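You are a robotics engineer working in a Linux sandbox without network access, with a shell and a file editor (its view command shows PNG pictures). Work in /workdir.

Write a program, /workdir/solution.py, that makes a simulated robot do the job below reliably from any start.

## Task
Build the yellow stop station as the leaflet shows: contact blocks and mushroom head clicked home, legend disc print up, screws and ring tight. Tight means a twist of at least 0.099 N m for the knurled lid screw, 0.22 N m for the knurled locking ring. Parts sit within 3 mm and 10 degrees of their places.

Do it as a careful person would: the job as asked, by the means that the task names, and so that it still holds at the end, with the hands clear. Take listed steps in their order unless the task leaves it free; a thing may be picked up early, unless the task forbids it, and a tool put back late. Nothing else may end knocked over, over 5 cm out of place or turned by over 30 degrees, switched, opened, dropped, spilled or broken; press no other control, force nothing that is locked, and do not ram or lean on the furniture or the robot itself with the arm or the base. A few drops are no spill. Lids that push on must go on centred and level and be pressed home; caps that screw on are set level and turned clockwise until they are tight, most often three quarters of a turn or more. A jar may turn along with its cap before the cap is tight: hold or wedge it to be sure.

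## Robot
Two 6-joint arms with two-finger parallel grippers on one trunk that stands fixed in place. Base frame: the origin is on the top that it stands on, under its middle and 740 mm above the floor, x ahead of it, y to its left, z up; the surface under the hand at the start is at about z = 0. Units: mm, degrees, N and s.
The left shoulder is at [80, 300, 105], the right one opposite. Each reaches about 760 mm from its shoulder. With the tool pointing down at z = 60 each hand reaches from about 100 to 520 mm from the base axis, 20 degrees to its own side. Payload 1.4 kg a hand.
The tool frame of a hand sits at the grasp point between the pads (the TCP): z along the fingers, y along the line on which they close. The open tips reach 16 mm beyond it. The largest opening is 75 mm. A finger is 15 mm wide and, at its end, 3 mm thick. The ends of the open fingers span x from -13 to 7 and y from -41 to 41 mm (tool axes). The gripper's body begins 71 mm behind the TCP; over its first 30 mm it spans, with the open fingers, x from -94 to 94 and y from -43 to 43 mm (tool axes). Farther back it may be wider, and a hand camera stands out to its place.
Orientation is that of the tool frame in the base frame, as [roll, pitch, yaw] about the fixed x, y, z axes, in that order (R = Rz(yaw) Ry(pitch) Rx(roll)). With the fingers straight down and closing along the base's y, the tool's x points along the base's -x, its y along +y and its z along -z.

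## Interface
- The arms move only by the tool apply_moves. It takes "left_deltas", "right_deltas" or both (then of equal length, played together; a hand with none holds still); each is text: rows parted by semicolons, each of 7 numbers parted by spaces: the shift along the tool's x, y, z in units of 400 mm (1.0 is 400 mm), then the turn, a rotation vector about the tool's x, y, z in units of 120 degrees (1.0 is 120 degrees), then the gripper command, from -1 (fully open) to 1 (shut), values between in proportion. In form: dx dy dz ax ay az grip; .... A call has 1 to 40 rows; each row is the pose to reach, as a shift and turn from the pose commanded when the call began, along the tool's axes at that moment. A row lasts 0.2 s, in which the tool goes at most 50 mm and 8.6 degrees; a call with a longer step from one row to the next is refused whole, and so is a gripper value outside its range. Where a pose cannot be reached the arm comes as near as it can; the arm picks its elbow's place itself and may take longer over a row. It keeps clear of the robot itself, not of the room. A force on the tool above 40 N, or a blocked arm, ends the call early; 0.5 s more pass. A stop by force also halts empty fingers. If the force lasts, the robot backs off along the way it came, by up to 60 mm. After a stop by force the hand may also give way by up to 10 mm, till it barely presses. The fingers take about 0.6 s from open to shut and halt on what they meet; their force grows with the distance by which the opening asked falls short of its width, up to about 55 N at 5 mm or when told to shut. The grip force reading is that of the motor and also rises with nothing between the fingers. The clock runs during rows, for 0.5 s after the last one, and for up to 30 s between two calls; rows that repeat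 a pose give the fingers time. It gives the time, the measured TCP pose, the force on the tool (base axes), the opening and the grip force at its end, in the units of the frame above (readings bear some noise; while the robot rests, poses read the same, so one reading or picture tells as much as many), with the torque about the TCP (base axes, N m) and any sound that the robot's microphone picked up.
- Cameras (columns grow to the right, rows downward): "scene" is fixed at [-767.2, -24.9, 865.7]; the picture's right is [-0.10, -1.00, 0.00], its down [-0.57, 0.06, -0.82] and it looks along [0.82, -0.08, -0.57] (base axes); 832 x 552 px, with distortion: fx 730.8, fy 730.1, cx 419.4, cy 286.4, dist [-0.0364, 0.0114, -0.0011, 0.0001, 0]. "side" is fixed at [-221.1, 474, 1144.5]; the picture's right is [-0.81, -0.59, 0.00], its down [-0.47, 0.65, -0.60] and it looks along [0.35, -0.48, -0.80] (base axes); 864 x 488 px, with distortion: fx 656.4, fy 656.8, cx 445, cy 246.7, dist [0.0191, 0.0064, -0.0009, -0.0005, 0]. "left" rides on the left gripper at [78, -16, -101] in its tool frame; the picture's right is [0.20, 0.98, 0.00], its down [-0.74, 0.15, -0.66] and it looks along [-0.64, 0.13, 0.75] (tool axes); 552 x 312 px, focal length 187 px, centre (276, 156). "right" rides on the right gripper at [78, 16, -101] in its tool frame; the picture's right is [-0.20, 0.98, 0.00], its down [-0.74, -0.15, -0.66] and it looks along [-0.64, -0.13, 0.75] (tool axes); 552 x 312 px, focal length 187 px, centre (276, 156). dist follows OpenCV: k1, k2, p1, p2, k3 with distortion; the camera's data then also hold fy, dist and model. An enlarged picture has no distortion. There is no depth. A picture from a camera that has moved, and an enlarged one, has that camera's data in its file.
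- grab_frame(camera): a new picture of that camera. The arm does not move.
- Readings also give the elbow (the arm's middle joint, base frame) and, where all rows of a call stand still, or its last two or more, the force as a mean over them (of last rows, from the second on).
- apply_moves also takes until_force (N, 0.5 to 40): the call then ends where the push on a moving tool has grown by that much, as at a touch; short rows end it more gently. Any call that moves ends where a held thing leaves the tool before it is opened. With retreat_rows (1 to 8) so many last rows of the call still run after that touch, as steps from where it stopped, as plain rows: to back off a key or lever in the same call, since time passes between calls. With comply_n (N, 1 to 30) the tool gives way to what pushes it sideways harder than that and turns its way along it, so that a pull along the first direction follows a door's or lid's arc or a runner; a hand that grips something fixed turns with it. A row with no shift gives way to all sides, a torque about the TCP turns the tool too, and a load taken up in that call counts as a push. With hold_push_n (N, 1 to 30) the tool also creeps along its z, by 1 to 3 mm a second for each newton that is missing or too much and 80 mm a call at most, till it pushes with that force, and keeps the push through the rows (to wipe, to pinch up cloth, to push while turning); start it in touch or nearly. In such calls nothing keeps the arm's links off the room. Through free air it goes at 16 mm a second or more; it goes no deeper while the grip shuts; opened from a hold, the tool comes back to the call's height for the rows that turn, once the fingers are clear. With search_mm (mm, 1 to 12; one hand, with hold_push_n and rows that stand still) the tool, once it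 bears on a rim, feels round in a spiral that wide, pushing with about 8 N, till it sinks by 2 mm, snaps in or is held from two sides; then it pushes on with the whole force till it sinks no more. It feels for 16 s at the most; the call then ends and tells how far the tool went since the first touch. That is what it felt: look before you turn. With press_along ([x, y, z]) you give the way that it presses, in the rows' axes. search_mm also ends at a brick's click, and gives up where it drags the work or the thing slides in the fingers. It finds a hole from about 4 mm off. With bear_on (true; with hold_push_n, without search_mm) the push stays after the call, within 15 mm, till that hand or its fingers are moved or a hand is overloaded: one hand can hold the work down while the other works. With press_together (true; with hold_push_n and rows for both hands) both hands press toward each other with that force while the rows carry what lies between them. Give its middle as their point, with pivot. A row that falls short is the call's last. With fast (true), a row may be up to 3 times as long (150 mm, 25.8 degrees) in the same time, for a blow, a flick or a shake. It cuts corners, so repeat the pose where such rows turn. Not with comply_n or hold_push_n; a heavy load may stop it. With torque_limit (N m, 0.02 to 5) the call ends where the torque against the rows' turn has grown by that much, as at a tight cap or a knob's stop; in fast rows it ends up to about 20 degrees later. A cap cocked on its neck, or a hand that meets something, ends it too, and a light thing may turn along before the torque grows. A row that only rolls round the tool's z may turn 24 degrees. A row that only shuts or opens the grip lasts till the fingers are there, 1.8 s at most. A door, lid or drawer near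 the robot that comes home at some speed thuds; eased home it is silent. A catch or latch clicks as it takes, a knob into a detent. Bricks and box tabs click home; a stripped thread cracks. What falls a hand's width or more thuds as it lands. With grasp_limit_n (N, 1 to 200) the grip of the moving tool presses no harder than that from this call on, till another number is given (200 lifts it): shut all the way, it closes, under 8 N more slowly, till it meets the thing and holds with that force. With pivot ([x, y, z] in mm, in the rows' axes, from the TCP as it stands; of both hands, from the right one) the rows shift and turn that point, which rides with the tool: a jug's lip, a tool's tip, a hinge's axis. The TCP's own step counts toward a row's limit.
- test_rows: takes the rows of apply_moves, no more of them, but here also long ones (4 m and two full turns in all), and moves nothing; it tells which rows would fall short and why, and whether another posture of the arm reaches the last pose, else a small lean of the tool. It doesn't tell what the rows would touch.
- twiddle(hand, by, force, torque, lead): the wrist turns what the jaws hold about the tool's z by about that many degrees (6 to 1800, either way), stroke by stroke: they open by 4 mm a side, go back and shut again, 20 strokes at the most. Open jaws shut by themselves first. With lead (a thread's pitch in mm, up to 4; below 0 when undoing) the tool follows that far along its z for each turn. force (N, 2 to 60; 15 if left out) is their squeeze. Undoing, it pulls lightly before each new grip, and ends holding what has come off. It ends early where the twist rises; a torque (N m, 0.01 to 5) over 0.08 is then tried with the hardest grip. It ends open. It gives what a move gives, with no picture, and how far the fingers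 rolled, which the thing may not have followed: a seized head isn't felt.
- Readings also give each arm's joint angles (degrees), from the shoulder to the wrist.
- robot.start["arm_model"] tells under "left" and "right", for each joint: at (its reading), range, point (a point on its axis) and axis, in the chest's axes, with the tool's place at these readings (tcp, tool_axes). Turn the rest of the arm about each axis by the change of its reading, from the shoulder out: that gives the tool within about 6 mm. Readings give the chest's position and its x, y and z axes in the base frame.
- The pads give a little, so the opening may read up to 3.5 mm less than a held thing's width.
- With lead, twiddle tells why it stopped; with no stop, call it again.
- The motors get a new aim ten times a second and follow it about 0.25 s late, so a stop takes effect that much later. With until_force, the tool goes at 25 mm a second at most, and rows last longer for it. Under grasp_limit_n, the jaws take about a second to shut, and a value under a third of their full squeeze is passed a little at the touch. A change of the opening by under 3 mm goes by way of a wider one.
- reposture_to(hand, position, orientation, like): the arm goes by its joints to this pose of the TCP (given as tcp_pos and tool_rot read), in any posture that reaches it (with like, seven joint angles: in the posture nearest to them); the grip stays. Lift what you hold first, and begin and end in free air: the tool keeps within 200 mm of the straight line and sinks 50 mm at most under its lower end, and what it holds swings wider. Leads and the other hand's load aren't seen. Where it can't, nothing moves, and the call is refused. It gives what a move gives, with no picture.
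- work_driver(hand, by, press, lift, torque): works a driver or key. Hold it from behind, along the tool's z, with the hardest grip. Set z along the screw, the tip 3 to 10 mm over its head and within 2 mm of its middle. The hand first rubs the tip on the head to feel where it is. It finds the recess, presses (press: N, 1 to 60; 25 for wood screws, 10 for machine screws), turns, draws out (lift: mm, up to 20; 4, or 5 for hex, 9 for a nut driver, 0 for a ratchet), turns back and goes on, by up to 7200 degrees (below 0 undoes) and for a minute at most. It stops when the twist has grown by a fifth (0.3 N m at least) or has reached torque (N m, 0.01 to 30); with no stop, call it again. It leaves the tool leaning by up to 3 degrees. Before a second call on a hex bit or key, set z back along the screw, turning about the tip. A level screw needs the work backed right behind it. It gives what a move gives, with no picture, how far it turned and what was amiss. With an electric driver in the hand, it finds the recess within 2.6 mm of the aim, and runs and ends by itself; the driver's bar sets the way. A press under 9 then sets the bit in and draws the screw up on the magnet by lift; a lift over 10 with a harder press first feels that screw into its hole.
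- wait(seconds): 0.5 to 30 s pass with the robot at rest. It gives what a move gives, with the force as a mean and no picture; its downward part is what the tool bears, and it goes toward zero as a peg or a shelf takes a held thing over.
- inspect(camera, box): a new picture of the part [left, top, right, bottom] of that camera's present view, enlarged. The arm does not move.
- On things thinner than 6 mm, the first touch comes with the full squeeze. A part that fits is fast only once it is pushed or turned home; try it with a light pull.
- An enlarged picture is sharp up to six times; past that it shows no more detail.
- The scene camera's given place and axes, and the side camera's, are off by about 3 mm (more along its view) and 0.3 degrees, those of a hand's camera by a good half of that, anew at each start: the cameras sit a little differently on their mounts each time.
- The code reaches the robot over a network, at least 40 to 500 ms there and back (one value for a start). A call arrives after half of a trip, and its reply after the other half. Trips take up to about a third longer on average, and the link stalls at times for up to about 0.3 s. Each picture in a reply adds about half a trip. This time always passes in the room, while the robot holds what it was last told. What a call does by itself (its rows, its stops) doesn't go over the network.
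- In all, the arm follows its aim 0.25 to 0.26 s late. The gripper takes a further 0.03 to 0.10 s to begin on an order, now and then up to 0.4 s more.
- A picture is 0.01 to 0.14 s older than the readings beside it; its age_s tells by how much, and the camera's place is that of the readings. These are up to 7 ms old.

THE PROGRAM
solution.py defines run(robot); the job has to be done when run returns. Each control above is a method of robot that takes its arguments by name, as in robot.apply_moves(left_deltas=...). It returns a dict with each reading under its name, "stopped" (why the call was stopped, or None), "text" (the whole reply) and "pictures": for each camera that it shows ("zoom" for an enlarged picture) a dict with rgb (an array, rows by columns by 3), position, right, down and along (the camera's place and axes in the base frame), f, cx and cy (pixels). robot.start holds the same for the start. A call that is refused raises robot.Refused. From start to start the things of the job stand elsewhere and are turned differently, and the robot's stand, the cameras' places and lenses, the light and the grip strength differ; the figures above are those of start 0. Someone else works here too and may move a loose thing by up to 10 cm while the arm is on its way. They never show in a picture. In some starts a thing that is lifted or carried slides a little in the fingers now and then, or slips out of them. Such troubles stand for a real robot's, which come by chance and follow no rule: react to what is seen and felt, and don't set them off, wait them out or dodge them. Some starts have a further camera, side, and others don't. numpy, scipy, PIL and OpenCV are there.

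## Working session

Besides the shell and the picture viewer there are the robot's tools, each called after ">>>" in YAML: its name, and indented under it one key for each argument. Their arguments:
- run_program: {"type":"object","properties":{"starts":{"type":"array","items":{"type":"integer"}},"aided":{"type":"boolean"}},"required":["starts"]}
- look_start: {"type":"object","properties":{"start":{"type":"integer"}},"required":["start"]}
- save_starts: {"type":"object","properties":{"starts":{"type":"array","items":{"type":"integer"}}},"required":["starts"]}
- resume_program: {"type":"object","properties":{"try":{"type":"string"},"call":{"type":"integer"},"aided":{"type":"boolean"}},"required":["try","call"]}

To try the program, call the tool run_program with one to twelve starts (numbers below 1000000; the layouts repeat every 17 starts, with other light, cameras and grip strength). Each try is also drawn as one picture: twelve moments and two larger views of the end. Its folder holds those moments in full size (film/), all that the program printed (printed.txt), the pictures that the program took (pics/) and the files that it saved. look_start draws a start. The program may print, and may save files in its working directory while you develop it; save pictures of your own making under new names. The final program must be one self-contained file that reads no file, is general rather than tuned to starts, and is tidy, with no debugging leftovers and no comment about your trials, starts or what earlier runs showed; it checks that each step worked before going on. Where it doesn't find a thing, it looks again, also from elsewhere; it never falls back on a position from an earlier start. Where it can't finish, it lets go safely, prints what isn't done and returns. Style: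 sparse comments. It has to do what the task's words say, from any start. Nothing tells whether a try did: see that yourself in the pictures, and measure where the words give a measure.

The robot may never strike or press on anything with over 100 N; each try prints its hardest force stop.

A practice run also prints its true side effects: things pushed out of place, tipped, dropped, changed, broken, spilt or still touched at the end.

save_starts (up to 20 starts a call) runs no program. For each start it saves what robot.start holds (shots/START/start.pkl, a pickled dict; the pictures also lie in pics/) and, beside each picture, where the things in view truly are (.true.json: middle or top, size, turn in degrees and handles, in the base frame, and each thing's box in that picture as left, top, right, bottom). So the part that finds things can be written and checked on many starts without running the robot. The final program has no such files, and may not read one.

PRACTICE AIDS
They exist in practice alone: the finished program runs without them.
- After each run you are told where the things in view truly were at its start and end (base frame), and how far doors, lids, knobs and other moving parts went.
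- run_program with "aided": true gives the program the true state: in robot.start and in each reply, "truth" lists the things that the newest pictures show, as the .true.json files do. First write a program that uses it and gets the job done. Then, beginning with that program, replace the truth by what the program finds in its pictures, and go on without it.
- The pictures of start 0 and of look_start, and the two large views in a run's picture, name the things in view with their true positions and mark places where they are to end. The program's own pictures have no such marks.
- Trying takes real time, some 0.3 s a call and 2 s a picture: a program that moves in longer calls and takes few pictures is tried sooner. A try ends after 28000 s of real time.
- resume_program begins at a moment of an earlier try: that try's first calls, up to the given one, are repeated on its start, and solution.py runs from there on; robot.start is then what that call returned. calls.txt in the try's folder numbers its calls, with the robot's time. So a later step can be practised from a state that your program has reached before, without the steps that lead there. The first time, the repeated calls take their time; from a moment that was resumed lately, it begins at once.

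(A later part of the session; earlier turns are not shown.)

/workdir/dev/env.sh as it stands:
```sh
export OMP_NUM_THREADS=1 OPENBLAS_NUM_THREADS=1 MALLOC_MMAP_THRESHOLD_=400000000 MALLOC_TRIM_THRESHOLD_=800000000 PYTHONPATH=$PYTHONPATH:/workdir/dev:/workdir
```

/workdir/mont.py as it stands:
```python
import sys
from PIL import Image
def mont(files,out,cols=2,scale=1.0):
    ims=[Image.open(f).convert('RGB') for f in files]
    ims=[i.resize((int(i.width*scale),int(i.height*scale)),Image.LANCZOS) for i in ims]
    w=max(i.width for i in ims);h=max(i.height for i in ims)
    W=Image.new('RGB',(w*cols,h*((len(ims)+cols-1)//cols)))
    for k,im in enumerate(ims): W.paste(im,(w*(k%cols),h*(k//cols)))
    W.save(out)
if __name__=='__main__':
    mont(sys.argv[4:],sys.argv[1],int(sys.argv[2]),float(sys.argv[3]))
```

```bash
cd /workdir && cat src/h_search.py src/i_survey.py
```

```text
# ---------------------------------------------------------------------------------------------- finding things

LEAFLET_PRINT = [(153, 0, 235), (-48, 0, 143), (-149, 0, 138), (56, 0, 111), (-100, 0, 61), (102, 0, 48)]  # yellow
HUES = dict(red="red", green="green", yellow="yellow", brass="yellow", lemon="yellow")
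CELL = 3.0
CELLS = np.stack(np.meshgrid(np.arange(-120, 780, CELL), np.arange(-750, 750, CELL)), -1)


def table_tone(view, eye):
    """The features of the table, which is the bluest large surface."""
    f = view.sample_at(move(inv(eye), np.insert(CELLS[50:-50:3, 40:-60:3], 2, 0, -1)), view.features, np.nan)
    f = f[~np.isnan(f[..., 0])] if np.isfinite(f[..., 0]).sum() > 50 else view.features[::8, ::8].reshape(-1, 3)
    f = f[f[:, 0] >= np.percentile(f[:, 0], 30)]
    warmth = f[:, 1] + f[:, 2]
    return np.median(f[warmth < np.percentile(warmth, 15) + 0.1], 0)


def colour_classes(view, tone):
    light, a, b = np.moveaxis(view.features - tone, -1, 0)
    plain, grey = (abs(a - 0.1) < 0.35) & (abs(b - 0.15) < 0.45), 1.9 * a + 2.7 * b
    light = light - np.percentile(np.r_[light[plain & (grey < 0.3) & (light > -0.7)], 0], 60)
    grey, dim = np.clip(grey / 0.5 - 0.3, 0, 1), np.clip(-light / 0.5 - 0.3, 0, 1)
    maps = dict(red=(a > 0.7) & (a > 0.95 * b), yellow=(b > 0.65) & (a < 0.95 * b) & (a > -0.3), green=a < -0.45,
                dark=plain * np.clip(-light / 0.4 - 1.4, 0, 1), drab=plain * np.maximum(dim, 0.7 * grey),
                grey=plain * grey * (light > -0.6), table=plain * (grey < 0.7) * (dim < 0.7))
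    return {name: image.astype(np.float32) for name, image in maps.items()}


def overview(camera):
    view = camera.shoot()
    camera.tone = table_tone(view, camera.eye)
    return view, colour_classes(view, camera.tone)


def leaflet_pose(cameras):
    """Searches the pose in which the leaflet's print and its lower edge match what the cameras show."""
    spots = move(LEAFLET_BOARD, LEAFLET_PRINT)
    sheet = move(LEAFLET_BOARD, [(x, 0, z) for x in (-200, -20, 200) for z in (12, 90, 190)])
    front = np.array([(x, -112, 0) for x in (-205, -100, 0, 100, 205)])
    sights = [(*overview(camera), inv(camera.eye)) for camera in cameras]

    def match(x, y, yaw, blur):
        poses, scores = shift(x, y) @ turn("z", yaw), []
        for view, maps, seen in sights:
            maps = cv2.GaussianBlur(np.dstack([maps["yellow"], maps["table"]]), (0, 0), blur)
            on, beside, ahead = (view.sample_at(move(seen @ poses, p), maps, 0) for p in (spots, sheet, front))
            scores.append(np.sqrt(on[..., 0]).mean(1) - beside.sum(2).mean(1) / 2 + ahead[..., 1].mean(1) / 3)
        return np.array(scores)

    guesses = np.array([(r * np.cos(a), r * np.sin(a), np.degrees(a) - 90 + turned) for r in range(360, 800, 20)
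                        for a in np.arange(-0.9, 0.9, 20 / r) for turned in range(-70, 71, 7)])
    for step, blur in ((8, 7), (3, 4), (1, 2.5)):
        best = guesses[(np.maximum(match(*guesses.T, blur), 0)**2).sum(0).argmax()]
        guesses = best + np.array(list(itertools.product(range(-3, 4), repeat=3))) * [step, step, step / 3]
    log("  leaflet", best, match(*best[:, None], 2.5).ravel())  #dbg
    return shift(*best[:2]) @ turn("z", best[2]) if match(*best[:, None], 2.5).max() > 0.72 else None


def holder_pose(cameras, disc):
    """The pose of the holder under the disc in which its top covers least of what looks like table."""
    poses = shift(*disc.pose[:2, 3]) @ turn("z", np.arange(0, 360, 2)) @ inv(PEG)
    top, score = [(x, y, 18) for x in range(-75, 10, 6) for y in (-16, -8, 0, 8, 16)], 0
    for camera in cameras:
        view, maps = overview(camera)
        score += view.sample_at(move(inv(camera.eye) @ poses, top), maps["drab"] - maps["table"], 0).mean(1)
    return poses[score.argmax()]


def worth_a_look(world, points):
    """Which points of the table the hands can reach and nothing fixed stands on."""
    x, y, _ = np.moveaxis(points, -1, 0)
    fine = (np.hypot(x - 60, abs(y) - 300) < 720) & (np.hypot(x, y) > 62) & (x > -60)
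    fine &= (abs(x - 55) > 42) | (abs(abs(y) - 300) > 105)
    if not world.station.lost:
        fine &= norm(points - world.station.middle, axis=-1) < 560
    if not world.leaflet.lost:
        along, behind, _ = np.moveaxis(move(inv(world.leaflet.pose), points), -1, 0)
        fine &= behind < np.where(abs(along) < 210, -85, 80)
    return fine


def hidden(camera, spot):
    """Whether the robot itself stands in the way to a spot."""
    eye = camera.eye[:3, 3]
    balls = [(move(MAST[2].pose, np.outer(range(-300, 260, 30), [0, 0, 1])), np.full(19, 28))]
    for arm in camera.world.arms:
        centres, radii = arm_balls(arm, arm.joints[None], arm.gap)
        balls.append((centres[0, :4], radii[:4]) if arm is camera else (centres[0], radii))
    centres, radii = (np.concatenate(column) for column in zip(*balls))
    share = np.clip((centres - eye) @ (spot - eye) / norm(spot - eye)**2, 0, 1)
    return (norm(eye + np.outer(share, spot - eye) - centres, axis=1) < 0.8 * radii).any()


def likely_spots(camera, view, maps, kind, fallen):
    """Places with a patch of the kind's colour and size that no known thing accounts for, the likeliest first."""
    world, (colour, material, height, radius) = camera.world, kind.sign
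    points = np.insert(CELLS, 2, height, -1)
    patch, table = (view.sample_at(move(inv(camera.eye), points), maps[name], 0) for name in (colour, "table"))
    inner, outer = (cv2.GaussianBlur(patch, (0, 0), k * radius / CELL) for k in (0.6, 1.5))
    floor = 0.6 * (norm(points - world.station.middle, axis=2) < 120) if fallen and not world.station.lost else 0
    score = (inner - outer) * np.clip(cv2.GaussianBlur(table, (0, 0), 2 * radius / CELL) * 4 - 0.8, floor, 1)
    size = int(2 * radius / CELL) | 1
    peaks = (score > (0.04 if kind is RING else 0.12)) & (score == cv2.dilate(score, np.ones((size, size))))
    spots = points[peaks][np.argsort(-score[peaks])]
    vague = [thing for thing in world.known() if thing.kind.sign and camera.doubt(thing) > 2.5]
    for spot in spots[worth_a_look(world, spots)]:
        ground = camera.behind(spot, *vague)[1]
        apart = HUES.get(ground) != HUES.get(material) or ground == "steel"
        if (ground == "table" or fallen and apart and ground != "finger") and not hidden(camera, spot):
            yield spot


def silhouette(kind, pixels, size, band):
    """A template that weighs the patch of the kind's colour against a band round it."""
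    image = np.zeros(size, np.uint8)
    for solid, corners in zip(kind.model.solids, np.split(pixels, kind.model.firsts)):
        if solid.weight > 0:
            hull = cv2.convexHull(np.int32(corners * 8))
            cv2.fillConvexPoly(image, hull, 1 + (solid.material == kind.sign.material), shift=3)
    patch = np.float32(image == 2)
    rim = cv2.dilate(patch, np.ones((2 * band + 1,) * 2)) * (image == 0)
    return patch / (patch.sum() + 1) - rim / (rim.sum() + 1)


def hunches(camera, view, maps, kind, spot, rests):
    """Poses near a spot in which the kind's silhouette covers its colour well, each with its score and rest."""
    (colour, _, _, radius), eye, seen = kind.sign, camera.eye, inv(camera.eye)
    scale = view.focal / move(seen, [spot])[0, 2]
    shrink = min(1.0, (0.7 if radius > 20 else 1.4) / scale)
    reach, half = (int(scale * shrink * mm) for mm in (20 + 0.5 * radius, 1.5 * (kind.model.size + 5)))
    centre = view.project(move(seen, [spot]))[0]
    image = cv2.warpAffine(cv2.GaussianBlur(maps[colour], (0, 0), 0.4 / shrink),
                           np.c_[shrink * np.eye(2), half + reach - shrink * centre], (2 * (half + reach),) * 2)

    def aimed(pose, pixel):
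        middle, way = move(pose, [kind.model.middle])[0], eye[:3, :3] @ view.rays([pixel])[0]
        return shift(*eye[:3, 3] + way * (middle[2] - eye[2, 3]) / way[2] - middle) @ pose

    for rest in rests:
        found = []
        for pose in kind.yaws(rest, 15) @ rest:
            pixels = (view.project(move(seen @ aimed(pose, centre), kind.model.points)) - centre) * shrink + half
            template = silhouette(kind, np.clip(pixels, -999, 999), (2 * half, 2 * half), max(2, int(4 * scale * shrink)))
            _, score, _, corner = cv2.minMaxLoc(cv2.matchTemplate(image, template, cv2.TM_CCORR))
            found.append((score, aimed(pose, centre + (np.array(corner) - reach) / shrink), rest))
        scores = np.array([score for score, _, _ in found])
        peaks = (scores >= np.roll(scores, 1)) & (scores >= np.roll(scores, -1)) & (scores > 0.2)
        yield from (found[k] for k in np.flatnonzero(peaks))


def identify(camera, view, maps, kind, spot, others, fallen=False):
    """How a kind of thing near a spot explains the view best: a merit up to 1, its pose, and its rest if it has one."""
    def judge(score, pose, rest, doubt, handicap):
        guess, doubt = inv(camera.eye) @ pose, doubt + camera.belief.predict(camera.terms(pose))
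        fit = Fit(view, kind.model, guess, doubt, others, guess)
        fit = fit if rest is not None else Fit(view, kind.model, fit.pose, doubt, others, fit.pose)
        debug_hunch(view, kind, score, fit, camera.eye)  #dbg
        cover = min(score / (0.8 if kind.sign.material in HUES else 0.5), 1)
        seen = fit.support > 0.55 and fit.length > 2.2 * kind.model.size
        return seen * ((2 * fit.support + cover) / 3 - handicap), camera.eye @ fit.pose, rest

    def best(rests, count):
        return sorted(hunches(camera, view, maps, kind, spot, rests), key=lambda hunch: -hunch[0])[:count]

    verdicts = [(0, None, None)]
    for number, rest in enumerate(kind.rests[:None if fallen else 1]):
        verdicts += [judge(score, pose, rest, spread(pose, 3, 1.5, 0.5, 8), 0.02 * (number > 0))
                     for score, pose, _ in best([rest], 4)]
    if fallen and max(merit for merit, _, _ in verdicts) < 0.88:
        floor = max(camera.behind(spot, *(t for t in camera.world.things if t.kind is kind))[0][2], 0)
        verdicts += [judge(score, pose, None, spread(pose, 4, 8, 12, 12), 0.1)
                     for score, pose, _ in best(kind.tumbles(floor if floor < 100 else 0), 12)]
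    return max(verdicts, key=lambda verdict: verdict[0])


def levelled(kind, pose, rest):
    """The nearest pose in which a kind of thing lies in that rest."""
    pose = max(pose @ kind.turns, key=lambda M: M[2, :3] @ rest[2, :3]) @ inv(rest)
    return shift(*pose[:2, 3]) @ turn("z", np.degrees(np.arctan2(pose[1, 0], pose[0, 0]))) @ rest


def nearest_like(kind, pose, reference):
    return max(pose @ kind.turns, key=lambda M: np.trace(inv(M) @ reference))


def recognise(camera, kind, spot):
    """Takes a close picture of a spot. If a thing of that kind is there, it is measured and returned."""
    world, view = camera.world, camera.shoot_at([spot], 25 + kind.model.size)
    things = [t for t in world.things if t.kind is kind and not t.hand]
    near = [t for t in things if not t.lost and norm((t.middle - spot)[:2]) < 3 * camera.doubt(t) + 25]
    lost = sorted((t for t in things if t.lost), key=lambda t: not t.fallen)
    maps, others = colour_classes(view, camera.tone), camera.around(*near)
    merit, pose, rest = identify(camera, view, maps, kind, spot, others, any(t.fallen for t in near or lost))
    debug_recognise(camera, view, kind, spot, others, pose, merit, rest)  #dbg
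    rivals = [other for other in (HEAD, RED_BLOCK) if other is not kind and kind.sign.colour == "red"]
    if merit < 0.7 or any(identify(camera, view, maps, other, spot, others)[0] > merit for other in rivals):
        return None
    middle = move(pose, [kind.model.middle])[0]
    near = [t for t in near if norm((t.middle - middle)[:2]) < 3 * camera.doubt(t) + 20]
    thing = min(near, key=lambda t: norm(t.middle - middle), default=lost[0] if lost else None)
    if thing is None or Space(world, world.arms[0], [thing]).distance(middle[None], np.zeros(1))[0] < 0:
        return None
    guess = pose if rest is None else levelled(kind, pose, rest)
    if not thing.lost:
        guess = nearest_like(kind, guess, thing.pose)
        error = untwist(inv(guess) @ thing.pose)
        alike = norm(error[3:]) < 25 and (rest is None) == thing.askew and abs(guess[2, 3] - thing.pose[2, 3]) < 15
        if alike and camera.measure(view, thing, nearest_like(kind, pose, guess)):
            return thing
        thing.lose()
    guess = guess if thing.last is None else nearest_like(kind, guess, thing.last)
    thing.put(guess, spread(guess, 40, *((20, 15) if rest is None else (0.2, 0.1)), 20), askew=rest is None)
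    if camera.measure(view, thing, nearest_like(kind, pose, guess)):
        return thing
    thing.anchor = None
    return None


def scan(camera, misses=None):
    """Forgets the things that the camera shows to be gone, and looks for those that are missing.
    misses gathers where a kind was sought in vain, so that further scans get on to other spots."""
    world, (view, maps), misses = camera.world, overview(camera), [] if misses is None else misses
    for thing in world.known():
        if thing.kind.sign and thing.kind is not RING and not thing.hand:
            points = thing.middle + (3 * camera.doubt(thing) + 6) * (np.indices((7, 7, 7)).reshape(3, 1, -1).T / 3 - 1)
            if view.sample_at(move(inv(camera.eye), points), maps["table"], 0).min() > 0.9:
                log("  GONE", thing.kind.name, thing.middle, camera.name)  #dbg
                thing.lose()
    for kind in dict.fromkeys(thing.kind for thing in world.things if thing.kind.sign):
        things, tries = [t for t in world.things if t.kind is kind and not t.hand], 3
        spots = likely_spots(camera, view, maps, kind, any(t.lost and t.fallen for t in things))
        while tries and any(t.lost or camera.doubt(t) > 2.5 for t in things):
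            spot = next(spots, None)
            if spot is None:
                break
            eyes = [eye for other, place, eye in misses if other is kind and norm(place - spot) < 15]
            if len(eyes) < 3 and all(norm(eye - camera.eye[:3, 3]) > 40 for eye in eyes):
                if recognise(camera, kind, spot) is None:
                    misses.append((kind, spot, camera.eye[:3, 3]))
                    tries -= 1
# ---------------------------------------------------------------------------------------------- looking round

PARTS = [BASE, LID, DISC, HEAD, RED_BLOCK, RED_BLOCK, GREEN_BLOCK, SCREW, SCREW, GROMMET, GROMMET, RING]
LOOKOUTS = np.array([(0, -15, 100, 85, 90, 0), (0, 8, 78, 80, 90, 0), (0, 25, 55, 75, 90, 0), (0, -5, 98, 87, 90, 100),
                     (0, -5, 98, 87, 90, -100)], float)
SWING = np.eye(6)[0]


class World:
    def __init__(self, robot):
        self.robot, self.belief = robot, Belief()
        self.arms = [Arm(self, side) for side in ("right", "left")]
        self.fixed = [Camera(self, name) for name in ("scene", "side") if name in robot.start["pictures"]]
        self.things = [Thing(self.belief, kind) for kind in PARTS + [HOLDER, LEAFLET]]
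        self.station, self.holder, self.leaflet = self.things[0], self.things[-2], self.things[-1]
        self.ground = [SHOULDER[arm.name][:2] for arm in self.arms] + [np.zeros(2)]
        self.visited = [arm_balls(arm, arm.joints[None], arm.gap) for arm in self.arms]
        self.filled, self.setbacks, self.rng = [], 0, np.random.default_rng(0)

    def whims(self, shape):
        """Random costs that grow while a step keeps failing, so that it is tried in other ways."""
        return 1.5 * min(self.setbacks, 4) * self.rng.random(shape)

    def known(self):
        return [thing for thing in self.things if not thing.lost]

    def other(self, arm):
        return self.arms[arm is self.arms[0]]

    @property
    def nearest_arm(self):
        return min(self.arms, key=lambda arm: norm(self.station.middle - SHOULDER[arm.name]))


def find_leaflet(world, cameras):
    """Places the leaflet, and a wall behind it that keeps the arms from going further than where they began."""
    pose = leaflet_pose(cameras)
    if pose is not None:
        back = max([85] + [(move(inv(pose), balls[0])[:, 1] + radii).max() + 3 for balls, radii in world.visited])
        world.leaflet.put(pose, np.eye(6))
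        world.leaflet.bodies = LEAFLET.bodies + [slab(-900, 900, back, 500, 0, 900)]
    return pose is not None


def park(arm):
    """Tucks an arm in, then swings it as far aside as there is known to be room."""
    swings = np.arange(30, -31, -6) * np.sign(SHOULDER[arm.name][1])
    goals = TUCKED + np.outer(np.r_[arm.joints[0], swings], SWING)
    room = Space(arm.world, arm).clearance(goals, arm.gap)
    aside = goals[1 + room[1:].argmax()]
    if abs(arm.joints - aside).max() > 7:
        if room[0] > 10 and abs(arm.joints - goals[0]).max() > 7:
            arm.travel(goals[0])
        if not arm.world.leaflet.lost:
            arm.travel(aside)


def sight(arm, q, points):
    """How well the hand camera would show each point from each posture, from 0 to 1."""
    tools = np.array([arm.pose_at(joints) for joints in q])
    X = move(inv(tools @ arm.bracket), points)
    u, v = np.moveaxis(arm.whole.project(X) / arm.whole.size * 2 - 1, -1, 0)
    return (abs(u) < 0.85) * (v > -0.85) * (v < np.where(abs(u) < 0.5, -0.15, 0.5)) * np.exp(-norm(X, axis=2) / 350)


def lookouts(world, points, count):
    """Moves the hands to one posture after another that shows most of the points not seen yet, and yields them."""
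    wanted, shapes = np.ones(len(points)), [TUCKED] if world.leaflet.lost else LOOKOUTS
    postures = np.array([q + swing * SWING for q in shapes for swing in range(-90, 91, 15)])
    for _ in range(count):
        gains = np.array([sight(arm, postures, points) * (1 if arm.met else 0.4) for arm in world.arms])
        for arm, gain in zip(world.arms, gains):
            gain[Space(world, arm).clearance(postures, 75, arm.cargo) < 18] = 0
            gain[(postures[:, 0] * np.sign(SHOULDER[arm.name][1]) > 0) & world.leaflet.lost] = 0
        side, k = np.unravel_index((gains @ wanted).argmax(), gains.shape[:2])
        if not gains[side, k].any():
            return
        wanted *= 1 - np.minimum(2.2 * gains[side, k], 0.9)
        world.arms[side].travel(postures[k], 75)
        yield world.arms[side]


def search(world, things):
    """Looks from one place after another, first where they were last, until the things are found."""
    def stations():
        yield from world.fixed
        for thing in things:
            if thing.lost and thing.last is not None:
                yield from lookouts(world, np.indices((5, 5, 1)).reshape(3, -1).T * 45.0 - [90, 90, 0]
                                    + [*thing.last[:2, 3], 10], 2)
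        points = np.insert(CELLS[::12, ::12].reshape(-1, 2), 2, 10, 1)
        for k, arm in enumerate(lookouts(world, points[worth_a_look(world, points)], 10)):
            yield from [arm] + (world.fixed if k % 3 == 0 else [])

    cameras, misses = stations(), []
    while any(thing.lost for thing in things):
        camera = next(cameras, None)
        if camera is None:
            for thing in things:
                thing.fallen |= thing.lost and bool(thing.kind.grasps)
            return False
        scan(camera, misses)
    return True


def vantages(arm, point, stands):
    """Moves the hand to look down on a point from some sides and heights, as far as it can, and yields it each time."""
    out = point - SHOULDER[arm.name]
    for yaw, height in stands:
        poses = np.array([shift(*point) @ shift(z=height) @ turn("z", np.degrees(np.arctan2(out[1], out[0])))
                          @ turn("y", 180 - lean) @ turn("z", -yaw) @ shift(z=-back)
                          for back in (0, 60) for lean in (15, 30, 45, 60)])
        q = arm.joints_for(poses)
        q = q[((q > LOWEST + 2) & (q < HIGHEST - 2)).all(1)]
        q = q[Space(arm.world, arm).clearance(q, arm.gap, arm.cargo) > 15]
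        if len(q):
            arm.travel(q[0])
            yield arm


def meet(world, arm):
    """Learns an arm's errors by looking at its fingers, and at the station from several sides."""
    station = world.station
    park(world.other(arm))
    for gap in (75, 40):
        arm.open(gap)
        arm.find_fingers()
    above = station.pose[:3, 3] + [0, 0, station.model.points[:, 2].max() / 2]
    for _ in vantages(arm, above, ((0, 130), (60, 100), (-60, 100), (0, 80))):
        arm.met |= arm.measure(arm.view_of(station, border=25 + 2 * arm.doubt(station)), station)
        scan(arm)
        if station.lost:
            break
    if not arm.met:
        raise Trouble(f"the {arm.name} hand doesn't see the base")


def find_holder(world):
    """Places the holder under the disc that lies on its peg."""
    holder, disc = world.holder, next((t for t in world.known() if t.kind is DISC and not t.hand), None)
    if disc is None or abs(disc.pose[2, 3] - DISC.rests[0][2, 3]) > 5 or disc.fallen:
        return
    if holder.lost or norm((holder.pose @ PEG - disc.pose)[:2, 3]) > 10:
        holder.anchor = None
        cameras = world.fixed + list(lookouts(world, [disc.middle], 1))
        pose = holder_pose(cameras, disc)
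        holder.put(pose, spread(pose, 2, 0.2, 0.1, 3))
        poses, views = pose @ PEG @ turn("z", np.arange(-18, 19, 4)) @ inv(PEG), [c.view_of(holder, border=30) for c in cameras]
        support, pose = max((camera.best_of(view, holder, poses, spread(pose, 3, 2, 0.5, 2))
                             for camera, view in zip(cameras, views)), key=lambda fit: fit[0])
        if support > HOLDER.least:
            holder.put(levelled(HOLDER, pose, np.eye(4)), spread(pose, 2, 0.2, 0.1, 3))


def survey(world):
    """Finds what stands on the table. Parts that stay missing are sought again when their turn comes."""
    find_leaflet(world, world.fixed)
    for camera in world.fixed:
        scan(camera)
    for arm in world.arms:
        arm.open(10)
        park(arm)
    if not search(world, [world.station]):
        raise Trouble("the base is not to be seen")
    meet(world, world.nearest_arm)
    ahead = [(x, y, 150) for x in (450, 550, 650) for y in range(-100, 200, 50)]
    if world.leaflet.lost and not any(find_leaflet(world, world.fixed + [hand]) for hand in lookouts(world, ahead, 5)):
        raise Trouble("the leaflet is not to be seen")
    search(world, [thing for thing in world.things if thing.kind.sign])
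    find_holder(world)
    world.ground += [thing.pose[:2, 3] for thing in world.known()]
```

```bash
cd /workdir && cat src/j_handling.py src/z_debug.py; cat dev/L.sh; cat build.py
```

```text
# ---------------------------------------------------------------------------------------------- handling parts


def confirm(arm, *things, border=8.0):
    """Measures things anew from where the hand is. One that isn't where it should be is given up for lost."""
    view = arm.view_of(*things, border=border)
    for thing in things:
        if arm.measure(view, thing) or thing.hand and find_in_hand(arm):
            continue
        if thing.hand:
            arm.chances = 0
        else:
            thing.lose()
        raise Trouble(f"the {thing.kind.name} is not where it should be")


def find_in_hand(arm, *hunches):
    """Looks for the held part wherever it may have slid or swung to between the pads."""
    thing, view = arm.load, arm.view_of(arm.load, border=25)
    slips = [PADS @ shift(x, 0, z) @ turn("y", angle) @ inv(PADS)
             for x, z in ((0, 0), (6, 0), (-6, 0), (0, 6), (0, -6)) for angle in range(-45, 46, 15)]
    poses = [arm.pose @ local for local in hunches] + [arm.pose @ slip @ thing.local for slip in slips]
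    support, pose = arm.best_of(view, thing, poses, thing.leeway + 0.01 * np.eye(6))
    if support > thing.kind.least:
        thing.put(inv(arm.pose) @ pose, thing.leeway / 9, arm)
    return support > thing.kind.least and arm.measure(view, thing)


def withdraw(arm, rise=12.0):
    """Lifts the hand till what it holds is clear, then draws it back along its fingers, as far as the arm reaches."""
    space, best = Space(arm.world, arm), (-np.inf, ())
    for more, stages in itertools.product((0, 12, 24, 36), (slice(2, 4), slice(2, 3), slice(1, 2))):
        poses = approach(arm.pose, rise + more)[stages]
        q = arm.joints_for(poses)
        if ((q > LOWEST - 2) & (q < HIGHEST + 2)).all():
            room = space.clearance(np.linspace(q[0], q[-1], 4), arm.gap, arm.cargo).min()
            best = max(best, (min(room, 4) + stages.stop - more / 30, poses), key=lambda way: way[0])
    if len(best[1]):
        arm.glide(*best[1])


def take(arm, thing, tool):
    """Notes that the shut fingers have drawn the part between them."""
    seen = untwist(inv(arm.pose @ PADS) @ thing.pose @ tool @ PADS)
    A = adjoint(tool @ PADS)
    thing.put(PADS @ twist(seen * [1, 0, 1, 0, 1, 0]) @ inv(tool @ PADS),
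              A @ np.diag(np.square([0.7, 0.3, 0.7, 0.7, 2, 1.0])) @ A.T, arm)
    arm.load = thing


def let_go(arm, wider):
    thing, pose, arm.load = arm.load, arm.load.pose, None
    thing.put(pose, spread(pose, 1, 1, 1, 2))
    arm.open(arm.gap + wider)


def pick(world, arm, thing, grasp, makeshift):
    def goal(stage=0):
        return approach(bent(thing.pose @ grasp.pose, *makeshift, gap, grasp.give))[stage]

    gap = opening(grasp, makeshift[0])
    park(world.other(arm))
    arm.travel(goal(3), gap)
    planned = goal()
    if recognise(arm, thing.kind, thing.middle) is not thing and not thing.lost:
        confirm(arm, thing, border=20)
    if thing.lost or norm(untwist(inv(planned) @ goal()) * [1, 1, 1, 0.6, 0.6, 0.6]) > 9:
        raise Trouble(f"the {thing.kind.name} has been moved")
    arm.glide(goal(2))
    for _ in range(3):
        arm.settle(goal(2), 8)
        confirm(arm, thing)
        if norm((arm.pose - goal(2))[:2, 3]) < 1.5:
            break
    arm.sink(goal())
    for _ in range(3):
        log("  at grasp", (arm.pose - goal())[:3, 3])  #dbg
        if norm((arm.pose - goal())[:3, 3] * [0.5, 0.5, 1]) < 1.3:
            break
        arm.settle(goal(), 6)
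    if abs(goal()[2, 1]) > 0.2:
        gap = grasp.width + 2.5
        arm.open(gap)
        arm.sink(shift(z=-2.5) @ goal())
        log("  deeper", (arm.pose - goal())[:3, 3], untwist(inv(arm.pose @ PADS) @ thing.pose @ grasp.pose @ PADS))  #dbg
    arm.shut()
    log("  shut", arm.gap, grasp.width, arm.reply[arm.name + "_grasp_force"])  #dbg
    where, as_it_lay = arm.pose, inv(arm.pose) @ thing.pose
    if -2.4 < arm.gap - grasp.width < 1.5 + abs(makeshift[0]) / 6:
        take(arm, thing, grasp.pose)
        withdraw(arm)
        if arm.measure(arm.view_of(thing), thing) or find_in_hand(arm, as_it_lay):
            return
        arm.glide(shift(z=12) @ where)
        arm.sink(where)
        arm.load = None
    thing.lose(fallen=True)
    arm.open(opening(grasp, makeshift[0]))
    raise Trouble(f"the {thing.kind.name} was not grasped")


def set_down(world, arm, pose):
    def goal(stage=0):
        return approach(pose @ inv(thing.local))[stage]

    thing, kind = arm.load, arm.load.kind
    arm.travel(goal(3))
    if not arm.measure(arm.view_of(thing), thing):
        find_in_hand(arm)
    arm.glide(goal(2))
    arm.sink(shift(z=-0.5) @ goal())
    let_go(arm, 10)
    withdraw(arm)
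    rests = [nearest_like(kind, levelled(kind, thing.pose, rest), thing.pose) for rest in kind.rests]
    rest = min(rests, key=lambda rest: norm(untwist(inv(rest) @ thing.pose)))
    thing.fallen |= norm(untwist(inv(rest) @ thing.pose) / [3, 3, 3, 10, 10, 10]) > 1
    thing.put(rest, spread(rest, 2, 0.2, 0.1, 3))
    if recognise(arm, kind, thing.middle) is not thing and not thing.lost:
        thing.fallen = True
        confirm(arm, thing, border=20)


def fetch(world, kind, places):
    """Gets a part into a hand so that it can go into one of the places, by way of the table if need be."""
    for _ in range(8):
        if not search(world, [world.station]):
            raise Trouble("the base is not to be seen")
        arm = next((arm for arm in world.arms if arm.load), None)
        if arm is None:
            things = [thing for thing in world.things if thing.kind is kind]
            for camera in world.fixed:
                scan(camera)
            search(world, things + [world.station])
            things = [thing for thing in things if not thing.lost]
            if not things or world.station.lost:
                raise Missing(f"the {kind.name} or the base is not to be seen")
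            find_holder(world)
            thing = min(things, key=lambda thing: norm(thing.middle - world.station.middle))
            arm, grasp, makeshift, direct = choose_grasp(world, thing, places)
            if not arm.met:
                meet(world, arm)
                continue
            arm.chances = 3 * direct
            pick(world, arm, thing, grasp, makeshift)
        place, like = choose_place(world, arm, places) if arm.chances > 0 else (None, None)
        if place:
            return arm, place, like
        set_down(world, arm, choose_stopover(world, arm, places))
    raise Trouble(f"the {kind.name} can't be grasped as it has to be")


def recover(world):
    """Gets the hands clear after a step that went wrong."""
    for arm in world.arms:
        with contextlib.suppress(Trouble):
            if arm.grip == 1 and not arm.load:
                arm.open(arm.gap + 8)
            if arm.pose[2, 3] < 70 or Space(world, arm).clearance(arm.joints[None], arm.gap)[0] < 10:
                withdraw(arm, 20)
            if arm.met:
                scan(arm)


def insist(world, step, *arguments, tries=9):
    """Does a step, and again if it goes wrong."""
    for world.setbacks in itertools.count():
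        try:
            return step(world, *arguments)
        except Trouble as trouble:
            tries -= 3 if isinstance(trouble, Missing) else 1
            print(f"{trouble}; {'trying again' if tries > 0 else 'giving up'}")
            log("TROUBLE", trouble, "t=%.0f" % max(arm.reply["clock"] for arm in world.arms))  #dbg
            recover(world)
            if tries <= 0:
                raise
import pickle, time, os
from PIL import Image
np.set_printoptions(precision=2, suppress=True, linewidth=220)
DBG = dict(n=0, log=None, save=True)
def log(*a):
    if DBG['log'] is None: DBG['log'] = open('log.txt', 'w', buffering=1)
    print(*a, file=DBG['log'])
def overlay(view, fit):
    im = (255 * (view.rgb / 255.)**0.7).astype(np.uint8); o = fit.outline
    if len(o.points):
        ok = (o.strength * np.exp(-0.5 * (o.misses(fit.pose) / 1.5)**4)).max(1) if hasattr(o, 'found') else np.zeros(len(o.points))
        for (x, y), s in zip(np.round(o.pixels(fit.pose)).astype(int), ok):
            if 0 <= y < im.shape[0] and 0 <= x < im.shape[1]: im[y, x] = (0, 255, 0) if s > 0.4 else (255, 0, 255)
    return im
def debug_fit(cam, view, thing, fit, good, loose=False):
    DBG['n'] += 1; name = thing.kind.name if thing else 'fingers'
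    log('  fit%03d' % DBG['n'], cam.name, name + ('(held)' if thing and thing.hand else ''), ('ok' if good else 'BAD')+' LOOSE'*int(loose), 's=%.2f z=%.1f len=%d' % (fit.support, fit.surprise, fit.length), untwist(inv(fit.guess) @ fit.pose))
    if DBG['save']:
        os.makedirs('fits', exist_ok=True); im = overlay(view, fit)
        cv2.putText(im, '%d %s %.2f' % (DBG['n'], name, fit.support), (3, 14), 0, 0.5, (255, 0, 0), 1)
        Image.fromarray(im).save('fits/%03d.jpg' % DBG['n'], quality=92, subsampling=0)
def debug_send(arm, played):
    if played and sounds(arm.reply): log('  SOUND', arm.name, arm.reply['clock'], sounds(arm.reply))
    if not played: log('  STOP', arm.name, arm.reply['clock'], arm.reply['stopped'], [l for l in arm.reply['text'].split('\n') if 'reach' in l], arm.reply[arm.name + '_contact_force'])
def sounds(r):
    return [l for l in r['text'].split('\n') if not l.startswith(('left', 'right', 'clock', 'chest', 'stops so'))]
import sys, types
class Counting:
    def __init__(s, robot): s.r = robot; s.n = 0; s.start = robot.start; s.Refused = robot.Refused
    def __getattr__(s, k):
        f = getattr(s.r, k)
        def g(**a):
            s.n += 1; s.last = f(**a); return s.last
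        return g
class _P(pickle.Pickler):
    def persistent_id(s, o):
        if isinstance(o, Counting): return ('robot',)
        if isinstance(o, (Kind, Place, type, types.FunctionType)):
            for k, v in globals().items():
                if v is o and (k.isupper() or getattr(v, '__module__', 0) == Kind.__module__): return ('g', k)
                if isinstance(v, list) and k.isupper():
                    for i, u in enumerate(v):
                        if u is o: return ('l', k, i)
def checkpoint(w, name, *extra):
    n = w.robot.n
    with open('ck_%d.pkl' % n, 'wb') as f: _P(f).dump((w, n, extra))
    log('CHECKPOINT', n, name, 't=%.0f' % max(a.reply['clock'] for a in w.arms))
def restore(robot):
    class U(pickle.Unpickler):
        def persistent_load(s, p): return robot if p[0] == 'robot' else globals()[p[1]] if p[0] == 'g' else globals()[p[1]][p[2]]
    w, robot.n, extra = U(open(open('/workdir/dev/resume.txt').read().strip(), 'rb')).load()
    if not hasattr(w, 'rng'):
        w.setbacks, w.rng = 0, np.random.default_rng(0)
        for t in w.things: t.fallen = t.askew = False
    return (w,) + extra
def debug_hunch(view, kind, score, fit, eye):
    P = eye @ fit.pose
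    if DBG.get('hunch'): log('      hunch', kind.name, P[:3, 3], 'up %.1f yaw %.0f' % (P[2, 2], np.degrees(np.arctan2(P[1, 1], P[0, 1])) - 90), 'tpl %.2f sup %.2f' % (score, fit.support))
def debug_recognise(cam, view, kind, spot, others, pose, merit, rest):
    log('    rec', cam.name, kind.name, spot, 'merit %.2f' % merit, *([] if pose is None else [pose[:3, 3], 'up', pose[2, :3], 'ASKEW' * (rest is None)]))
    if DBG.get('rec'):
        os.makedirs('rec', exist_ok=True); DBG['r'] = DBG.get('r', 0) + 1
        pic = dict(rgb=view.rgb, f=view.focal, cx=view.centre[0] + .5, cy=view.centre[1] + .5)
        pickle.dump((cam.name, pic, cam.eye, cam.tone, kind.name, spot, [([(s.points, s.material, s.weight, s.crease) for s in m.solids], p) for m, p in others[-2:]], merit), open('rec/%03d.pkl' % DBG['r'], 'wb'))
def start_number(): return int(os.getcwd().split('start')[-1])
def debug_world(robot):
    if robot.start.get('clock', 0) > 0 or 'pictures' not in robot.start or 'scene' not in robot.start['pictures']: return restore(robot)[0]
def debug_setup(w):
    if os.path.exists('/workdir/dev/noside') and start_number() % 2 == 0: w.fixed = w.fixed[:1]
    log('START', start_number(), 'layout', start_number() % 17, [c.name for c in w.fixed])
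def debug_survey(w):
    exec(open('/workdir/dev/stub.py').read(), globals()); compare(w); checkpoint(w, 'survey')

def run(robot):
    robot = Counting(robot); world = debug_world(robot)
    if world is None: world = World(robot); debug_setup(world)
    try:
        if not any(arm.met for arm in world.arms): insist(world, survey, tries=3); debug_survey(world)
        assemble(world)
    except Trouble as trouble: print("Not done", trouble, len(world.filled))
    except Exception:
        import traceback; log('CRASH', traceback.format_exc()); print('CRASH')
    stand_clear(world)
    log("END", len(world.filled), "t=%.0f" % max(arm.reply["clock"] for arm in world.arms), "cpu %.0f" % time.process_time(), "rss %.0f" % (__import__("resource").getrusage(0).ru_maxrss / 1e3))
#!/bin/bash
# L.sh start [from-pattern-count]
d=$(ls -d /workdir/runs/*_start$1 | tail -1)
grep -v ' ok s=0.[789]' $d/log.txt | grep -v ' ok s=1' | grep -v ' rec ' | grep -v '  miss' | grep -v 'at grasp' | cut -c1-${2:-170}
import sys,glob,re
final='final' in sys.argv
files=sorted(glob.glob('/workdir/src/[a-y]_*.py'))
extra=[a for a in sys.argv[1:] if a.endswith('.py')]
text='\n\n'.join(open(f).read().rstrip('\n')+'\n' for f in files+([] if final else ['/workdir/src/z_debug.py'])+extra)
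if final: text=''.join(l for l in text.splitlines(True) if not l.rstrip().endswith('#dbg'))
open('/workdir/dev/sol.py' if 'lib' in sys.argv else '/workdir/solution.py','w').write(text)
if 'lib' not in sys.argv and not final and not extra: open('/workdir/dev/sol.py','w').write(text)
compile(text,'solution','exec');print(len(text.splitlines()),'lines')
```

```bash
cd /workdir && awk '/DONE lid/{f=1} f' runs/036_start1107/log.txt | cut -c1-170 | grep -v ' rec \|stroke\|at grasp' | head -90
```

```text
CHECKPOINT 304 DONE lid t=435
  plan screw [ 244.48 -145.61    7.7 ] right total 12.1 via table lean 12 w 15.4 0 None tilt -0.00 up [-1. -0. -0.] 
  fit156 right screw ok s=0.92 z=0.8 len=114 [-0.14 -0.18  0.59  0.   -0.06 -0.01]
  fit157 right screw ok s=0.89 z=1.0 len=106 [-0.32 -0.57 -0.23  0.13 -0.06  0.  ]
  shut 14.6 15.4 55.1
  fit158 right screw(held) ok s=0.83 z=0.8 len=88 [ 0.17 -0.18  0.35 -0.17 -0.48 -0.  ]
  target table [220.81 -84.81   7.7 ] up [-1.  0.  0.] 11.8 rest 11.3
  fit159 right screw(held) ok s=0.83 z=0.5 len=89 [ 0.14 -0.03  0.17  0.06 -0.18  0.  ]
  fit160 right screw ok s=0.90 z=0.4 len=113 [ 0.07 -1.35 -0.16  0.37 -0.01 -0.  ]
  plan screw [221.24 -84.54   7.7 ] right total 6.1 direct lean -35 w 15.4 0 None tilt 0.00 up [-1.  0.  0.] 
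  fit161 right screw ok s=0.92 z=0.9 len=126 [-0.11 -0.2  -0.42 -0.4   0.05 -0.01]
  fit162 right screw ok s=0.85 z=1.0 len=125 [-0.67 -0.14  0.39 -0.12 -0.02 -0.01]
  shut 14.3 15.4 54.7
  fit163 right screw(held) ok s=0.89 z=1.2 len=101 [-0.58 -0.22 -0.4  -0.03  0.74  0.  ]
  target 0 4.7
  fit164 right base ok s=0.64 z=1.3 len=262 [-0.27  0.75  0.26  0.21 -0.22 -0.6 ]
  fit165 right screw(held) ok s=0.90 z=0.4 len=99 [ 0.22 -0.02 -0.01 -0.01 -0.13  0.  ]
  fit166 right base ok s=0.66 z=0.7 len=269 [-0.25  0.17 -0.02  0.04  0.   -0.17]
  fit167 right screw(held) ok s=0.90 z=0.3 len=100 [ 0.16 -0.01 -0.02  0.03  0.11  0.  ]
  fit168 right base ok s=0.65 z=0.6 len=269 [ 0.03  0.28  0.06  0.01 -0.06 -0.06]
  fit169 right screw(held) ok s=0.89 z=0.4 len=100 [ 0.19 -0.02  0.   -0.01 -0.03  0.  ]
  miss [-0.13 -0.73 37.37  0.14 -0.01 -0.08]
  fit170 right base ok s=0.67 z=0.9 len=269 [ 0.25  0.43 -0.04  0.   -0.04  0.  ]
  fit171 right screw(held) ok s=0.89 z=0.3 len=97 [ 0.16 -0.02 -0.01 -0.01 -0.    0.  ]
  miss [ 0.53 -0.67 38.45 -0.05 -0.08  0.15]
  fit172 right base ok s=0.66 z=1.1 len=271 [ 0.45  0.39 -0.18 -0.04 -0.1   0.  ]
  fit173 right screw(held) ok s=0.88 z=0.3 len=90 [ 0.13 -0.01 -0.01  0.02  0.04  0.  ]
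  lowered 27.6 [ 2.19 -2.53 30.03 -0.83 -0.78  0.01] False
  fit174 right base ok s=0.67 z=0.8 len=279 [ 0.03 -0.19  0.25 -0.02 -0.06 -0.12]
  fit175 right screw(held) ok s=0.89 z=0.3 len=97 [ 0.13 -0.02 -0.01  0.01  0.04  0.  ]
  miss [-0.24  1.17 36.97  0.03  0.05  0.07]
  fit176 right base ok s=0.66 z=0.8 len=272 [-0.05 -0.44  0.04 -0.02 -0.05 -0.13]
  fit177 right screw(held) ok s=0.88 z=0.3 len=96 [ 0.11 -0.01 -0.    0.01  0.    0.  ]
  lowered 27.6 [ 2.76 -2.53 33.17 -1.22 -1.17  0.1 ] False
  fit178 right base ok s=0.69 z=0.4 len=275 [-0.12 -0.13  0.04  0.   -0.01 -0.09]
  fit179 right screw(held) ok s=0.90 z=0.3 len=100 [ 0.13 -0.01 -0.    0.01  0.01  0.  ]
  miss [-0.93  0.92 38.27 -0.09 -0.02  0.02]
  fit180 right base ok s=0.62 z=1.0 len=276 [ 0.05  0.22 -0.26  0.   -0.03 -0.07]
  fit181 right screw(held) ok s=0.88 z=0.2 len=93 [ 0.09 -0.01  0.    0.01  0.    0.  ]
  lowered 27.6 [ 2.06 -2.24 32.89 -0.83 -1.08 -0.01] False
  fit182 right base ok s=0.68 z=0.9 len=273 [ 0.35  0.48  0.01  0.02 -0.04 -0.01]
  fit183 right screw(held) ok s=0.90 z=0.3 len=97 [ 0.12 -0.01  0.01 -0.01 -0.03  0.  ]
  miss [-1.17  0.28 37.27 -0.04 -0.06  0.02]
  fit184 right base ok s=0.68 z=1.3 len=271 [-0.21 -0.43  0.22 -0.01 -0.03 -0.17]
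  fit185 right screw(held) ok s=0.90 z=0.3 len=99 [ 0.09 -0.02  0.01 -0.   -0.05  0.  ]
  miss [-0.83  1.37 38.44  0.01  0.01  0.12]
  fit186 right base ok s=0.63 z=1.0 len=273 [-0.28 -0.29 -0.24 -0.02 -0.02 -0.12]
  fit187 right screw(held) ok s=0.87 z=0.2 len=95 [ 0.07 -0.02  0.    0.02 -0.    0.  ]
  lowered 27.6 [ 2.09 -3.23 32.88 -1.16 -1.06 -0.07] False
  fit188 right base ok s=0.67 z=1.0 len=271 [-0.07 -0.31  0.3   0.   -0.04 -0.12]
  fit189 right screw(held) ok s=0.90 z=0.2 len=99 [ 0.09 -0.01  0.    0.01 -0.01  0.  ]
  miss [-0.87  1.22 36.92  0.12 -0.06  0.18]
  fit190 right base ok s=0.66 z=1.2 len=276 [ 0.36  0.63 -0.26  0.03 -0.02  0.05]
  fit191 right screw(held) ok s=0.88 z=0.2 len=92 [ 0.07 -0.01 -0.    0.02  0.01  0.  ]
  lowered 27.6 [ 2.78 -3.59 32.61 -1.31 -1.19 -0.14] False
TROUBLE the screw doesn't go in t=560
  fit192 right ring ok s=0.80 z=0.6 len=102 [-0.33  0.29 -0.95  0.04  0.12 -0.01]
  target 0 4.9
  fit193 right base ok s=0.66 z=1.1 len=262 [-0.1  -0.51  0.32 -0.   -0.03 -0.15]
  fit194 right screw(held) ok s=0.89 z=0.2 len=99 [ 0.06 -0.01 -0.01  0.01  0.1   0.  ]
  fit195 right base ok s=0.69 z=1.0 len=256 [ 0.12  0.51 -0.11  0.04  0.04  0.03]
  fit196 right screw(held) ok s=0.90 z=0.2 len=99 [ 0.05 -0.01 -0.01  0.01  0.1   0.  ]
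  fit197 right base ok s=0.68 z=0.7 len=275 [ 0.3   0.35  0.05  0.01 -0.03 -0.  ]
  fit198 right screw(held) ok s=0.89 z=0.2 len=98 [ 0.07 -0.01  0.01  0.01 -0.03  0.  ]
  miss [ 0.01 -0.24 37.88 -0.03 -0.05  0.22]
  fit199 right base ok s=0.67 z=0.5 len=270 [ 0.16  0.18 -0.14  0.   -0.03  0.02]
  fit200 right screw(held) ok s=0.88 z=0.2 len=94 [ 0.07 -0.01 -0.    0.02  0.01  0.  ]
  lowered 27.6 [ 2.6  -4.07 32.88 -1.07 -0.95 -0.15] False
  fit201 right base ok s=0.68 z=1.0 len=274 [-0.41 -0.64  0.1  -0.03 -0.01 -0.13]
  fit202 right screw(held) ok s=0.90 z=0.2 len=98 [ 0.07 -0.01 -0.   -0.    0.    0.  ]
  miss [-0.23  1.58 38.21  0.19 -0.19  0.09]
  fit203 right base ok s=0.70 z=1.2 len=276 [ 0.52  0.61 -0.03  0.01 -0.03  0.09]
  fit204 right screw(held) ok s=0.91 z=0.1 len=97 [ 0.04 -0.01 -0.01  0.02  0.06  0.  ]
  miss [-1.82  0.97 37.22  0.07  0.17 -0.26]
  fit205 right base ok s=0.66 z=0.8 len=277 [-0.13 -0.25 -0.25 -0.02 -0.01 -0.05]
  fit206 right screw(held) ok s=0.86 z=0.2 len=99 [ 0.05 -0.01 -0.01  0.02  0.07  0.  ]
  lowered 27.6 [ 1.94 -2.37 34.4  -1.02 -1.17  0.  ] False
  fit207 right base ok s=0.70 z=1.0 len=275 [ 0.39  0.08  0.26 -0.   -0.05  0.06]
  fit208 right screw(held) ok s=0.90 z=0.2 len=99 [ 0.07 -0.01  0.01  0.01 -0.01  0.  ]
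  miss [-1.64  0.41 36.35 -0.13  0.08 -0.12]
  fit209 right base ok s=0.67 z=0.7 len=277 [ 0.3   0.28  0.04  0.   -0.03  0.09]
  fit210 right screw(held) ok s=0.92 z=0.1 len=98 [ 0.05 -0.   -0.01  0.01  0.05  0.  ]
  miss [-1.99  1.02 37.4   0.11  0.09 -0.24]
  fit211 right base ok s=0.68 z=0.1 len=280 [-0.01 -0.04 -0.02  0.   -0.01  0.  ]
  fit212 right screw(held) ok s=0.92 z=0.1 len=96 [ 0.04 -0.   -0.    0.01  0.04  0.  ]
  miss [-1.18  1.07 37.65  0.12  0.01 -0.01]
  fit213 right base ok s=0.68 z=1.0 len=277 [ 0.24  0.51 -0.15  0.01 -0.01  0.1 ]
  fit214 right screw(held) ok s=0.89 z=0.1 len=96 [ 0.04 -0.01  0.    0.01  0.01  0.  ]
  lowered 27.6 [ 2.61 -3.15 33.8  -1.07 -1.07  0.03] False
  fit215 right base ok s=0.71 z=0.9 len=273 [-0.25 -0.62  0.06 -0.03 -0.01 -0.09]
```

```bash
cd /workdir && . dev/env.sh && F=runs/036_start1107/fits; python3 mont.py /tmp/m.png 2 1.4 $F/170.jpg $F/171.jpg $F/172.jpg $F/173.jpg $F/176.jpg $F/177.jpg
```

```text
(no output)
```

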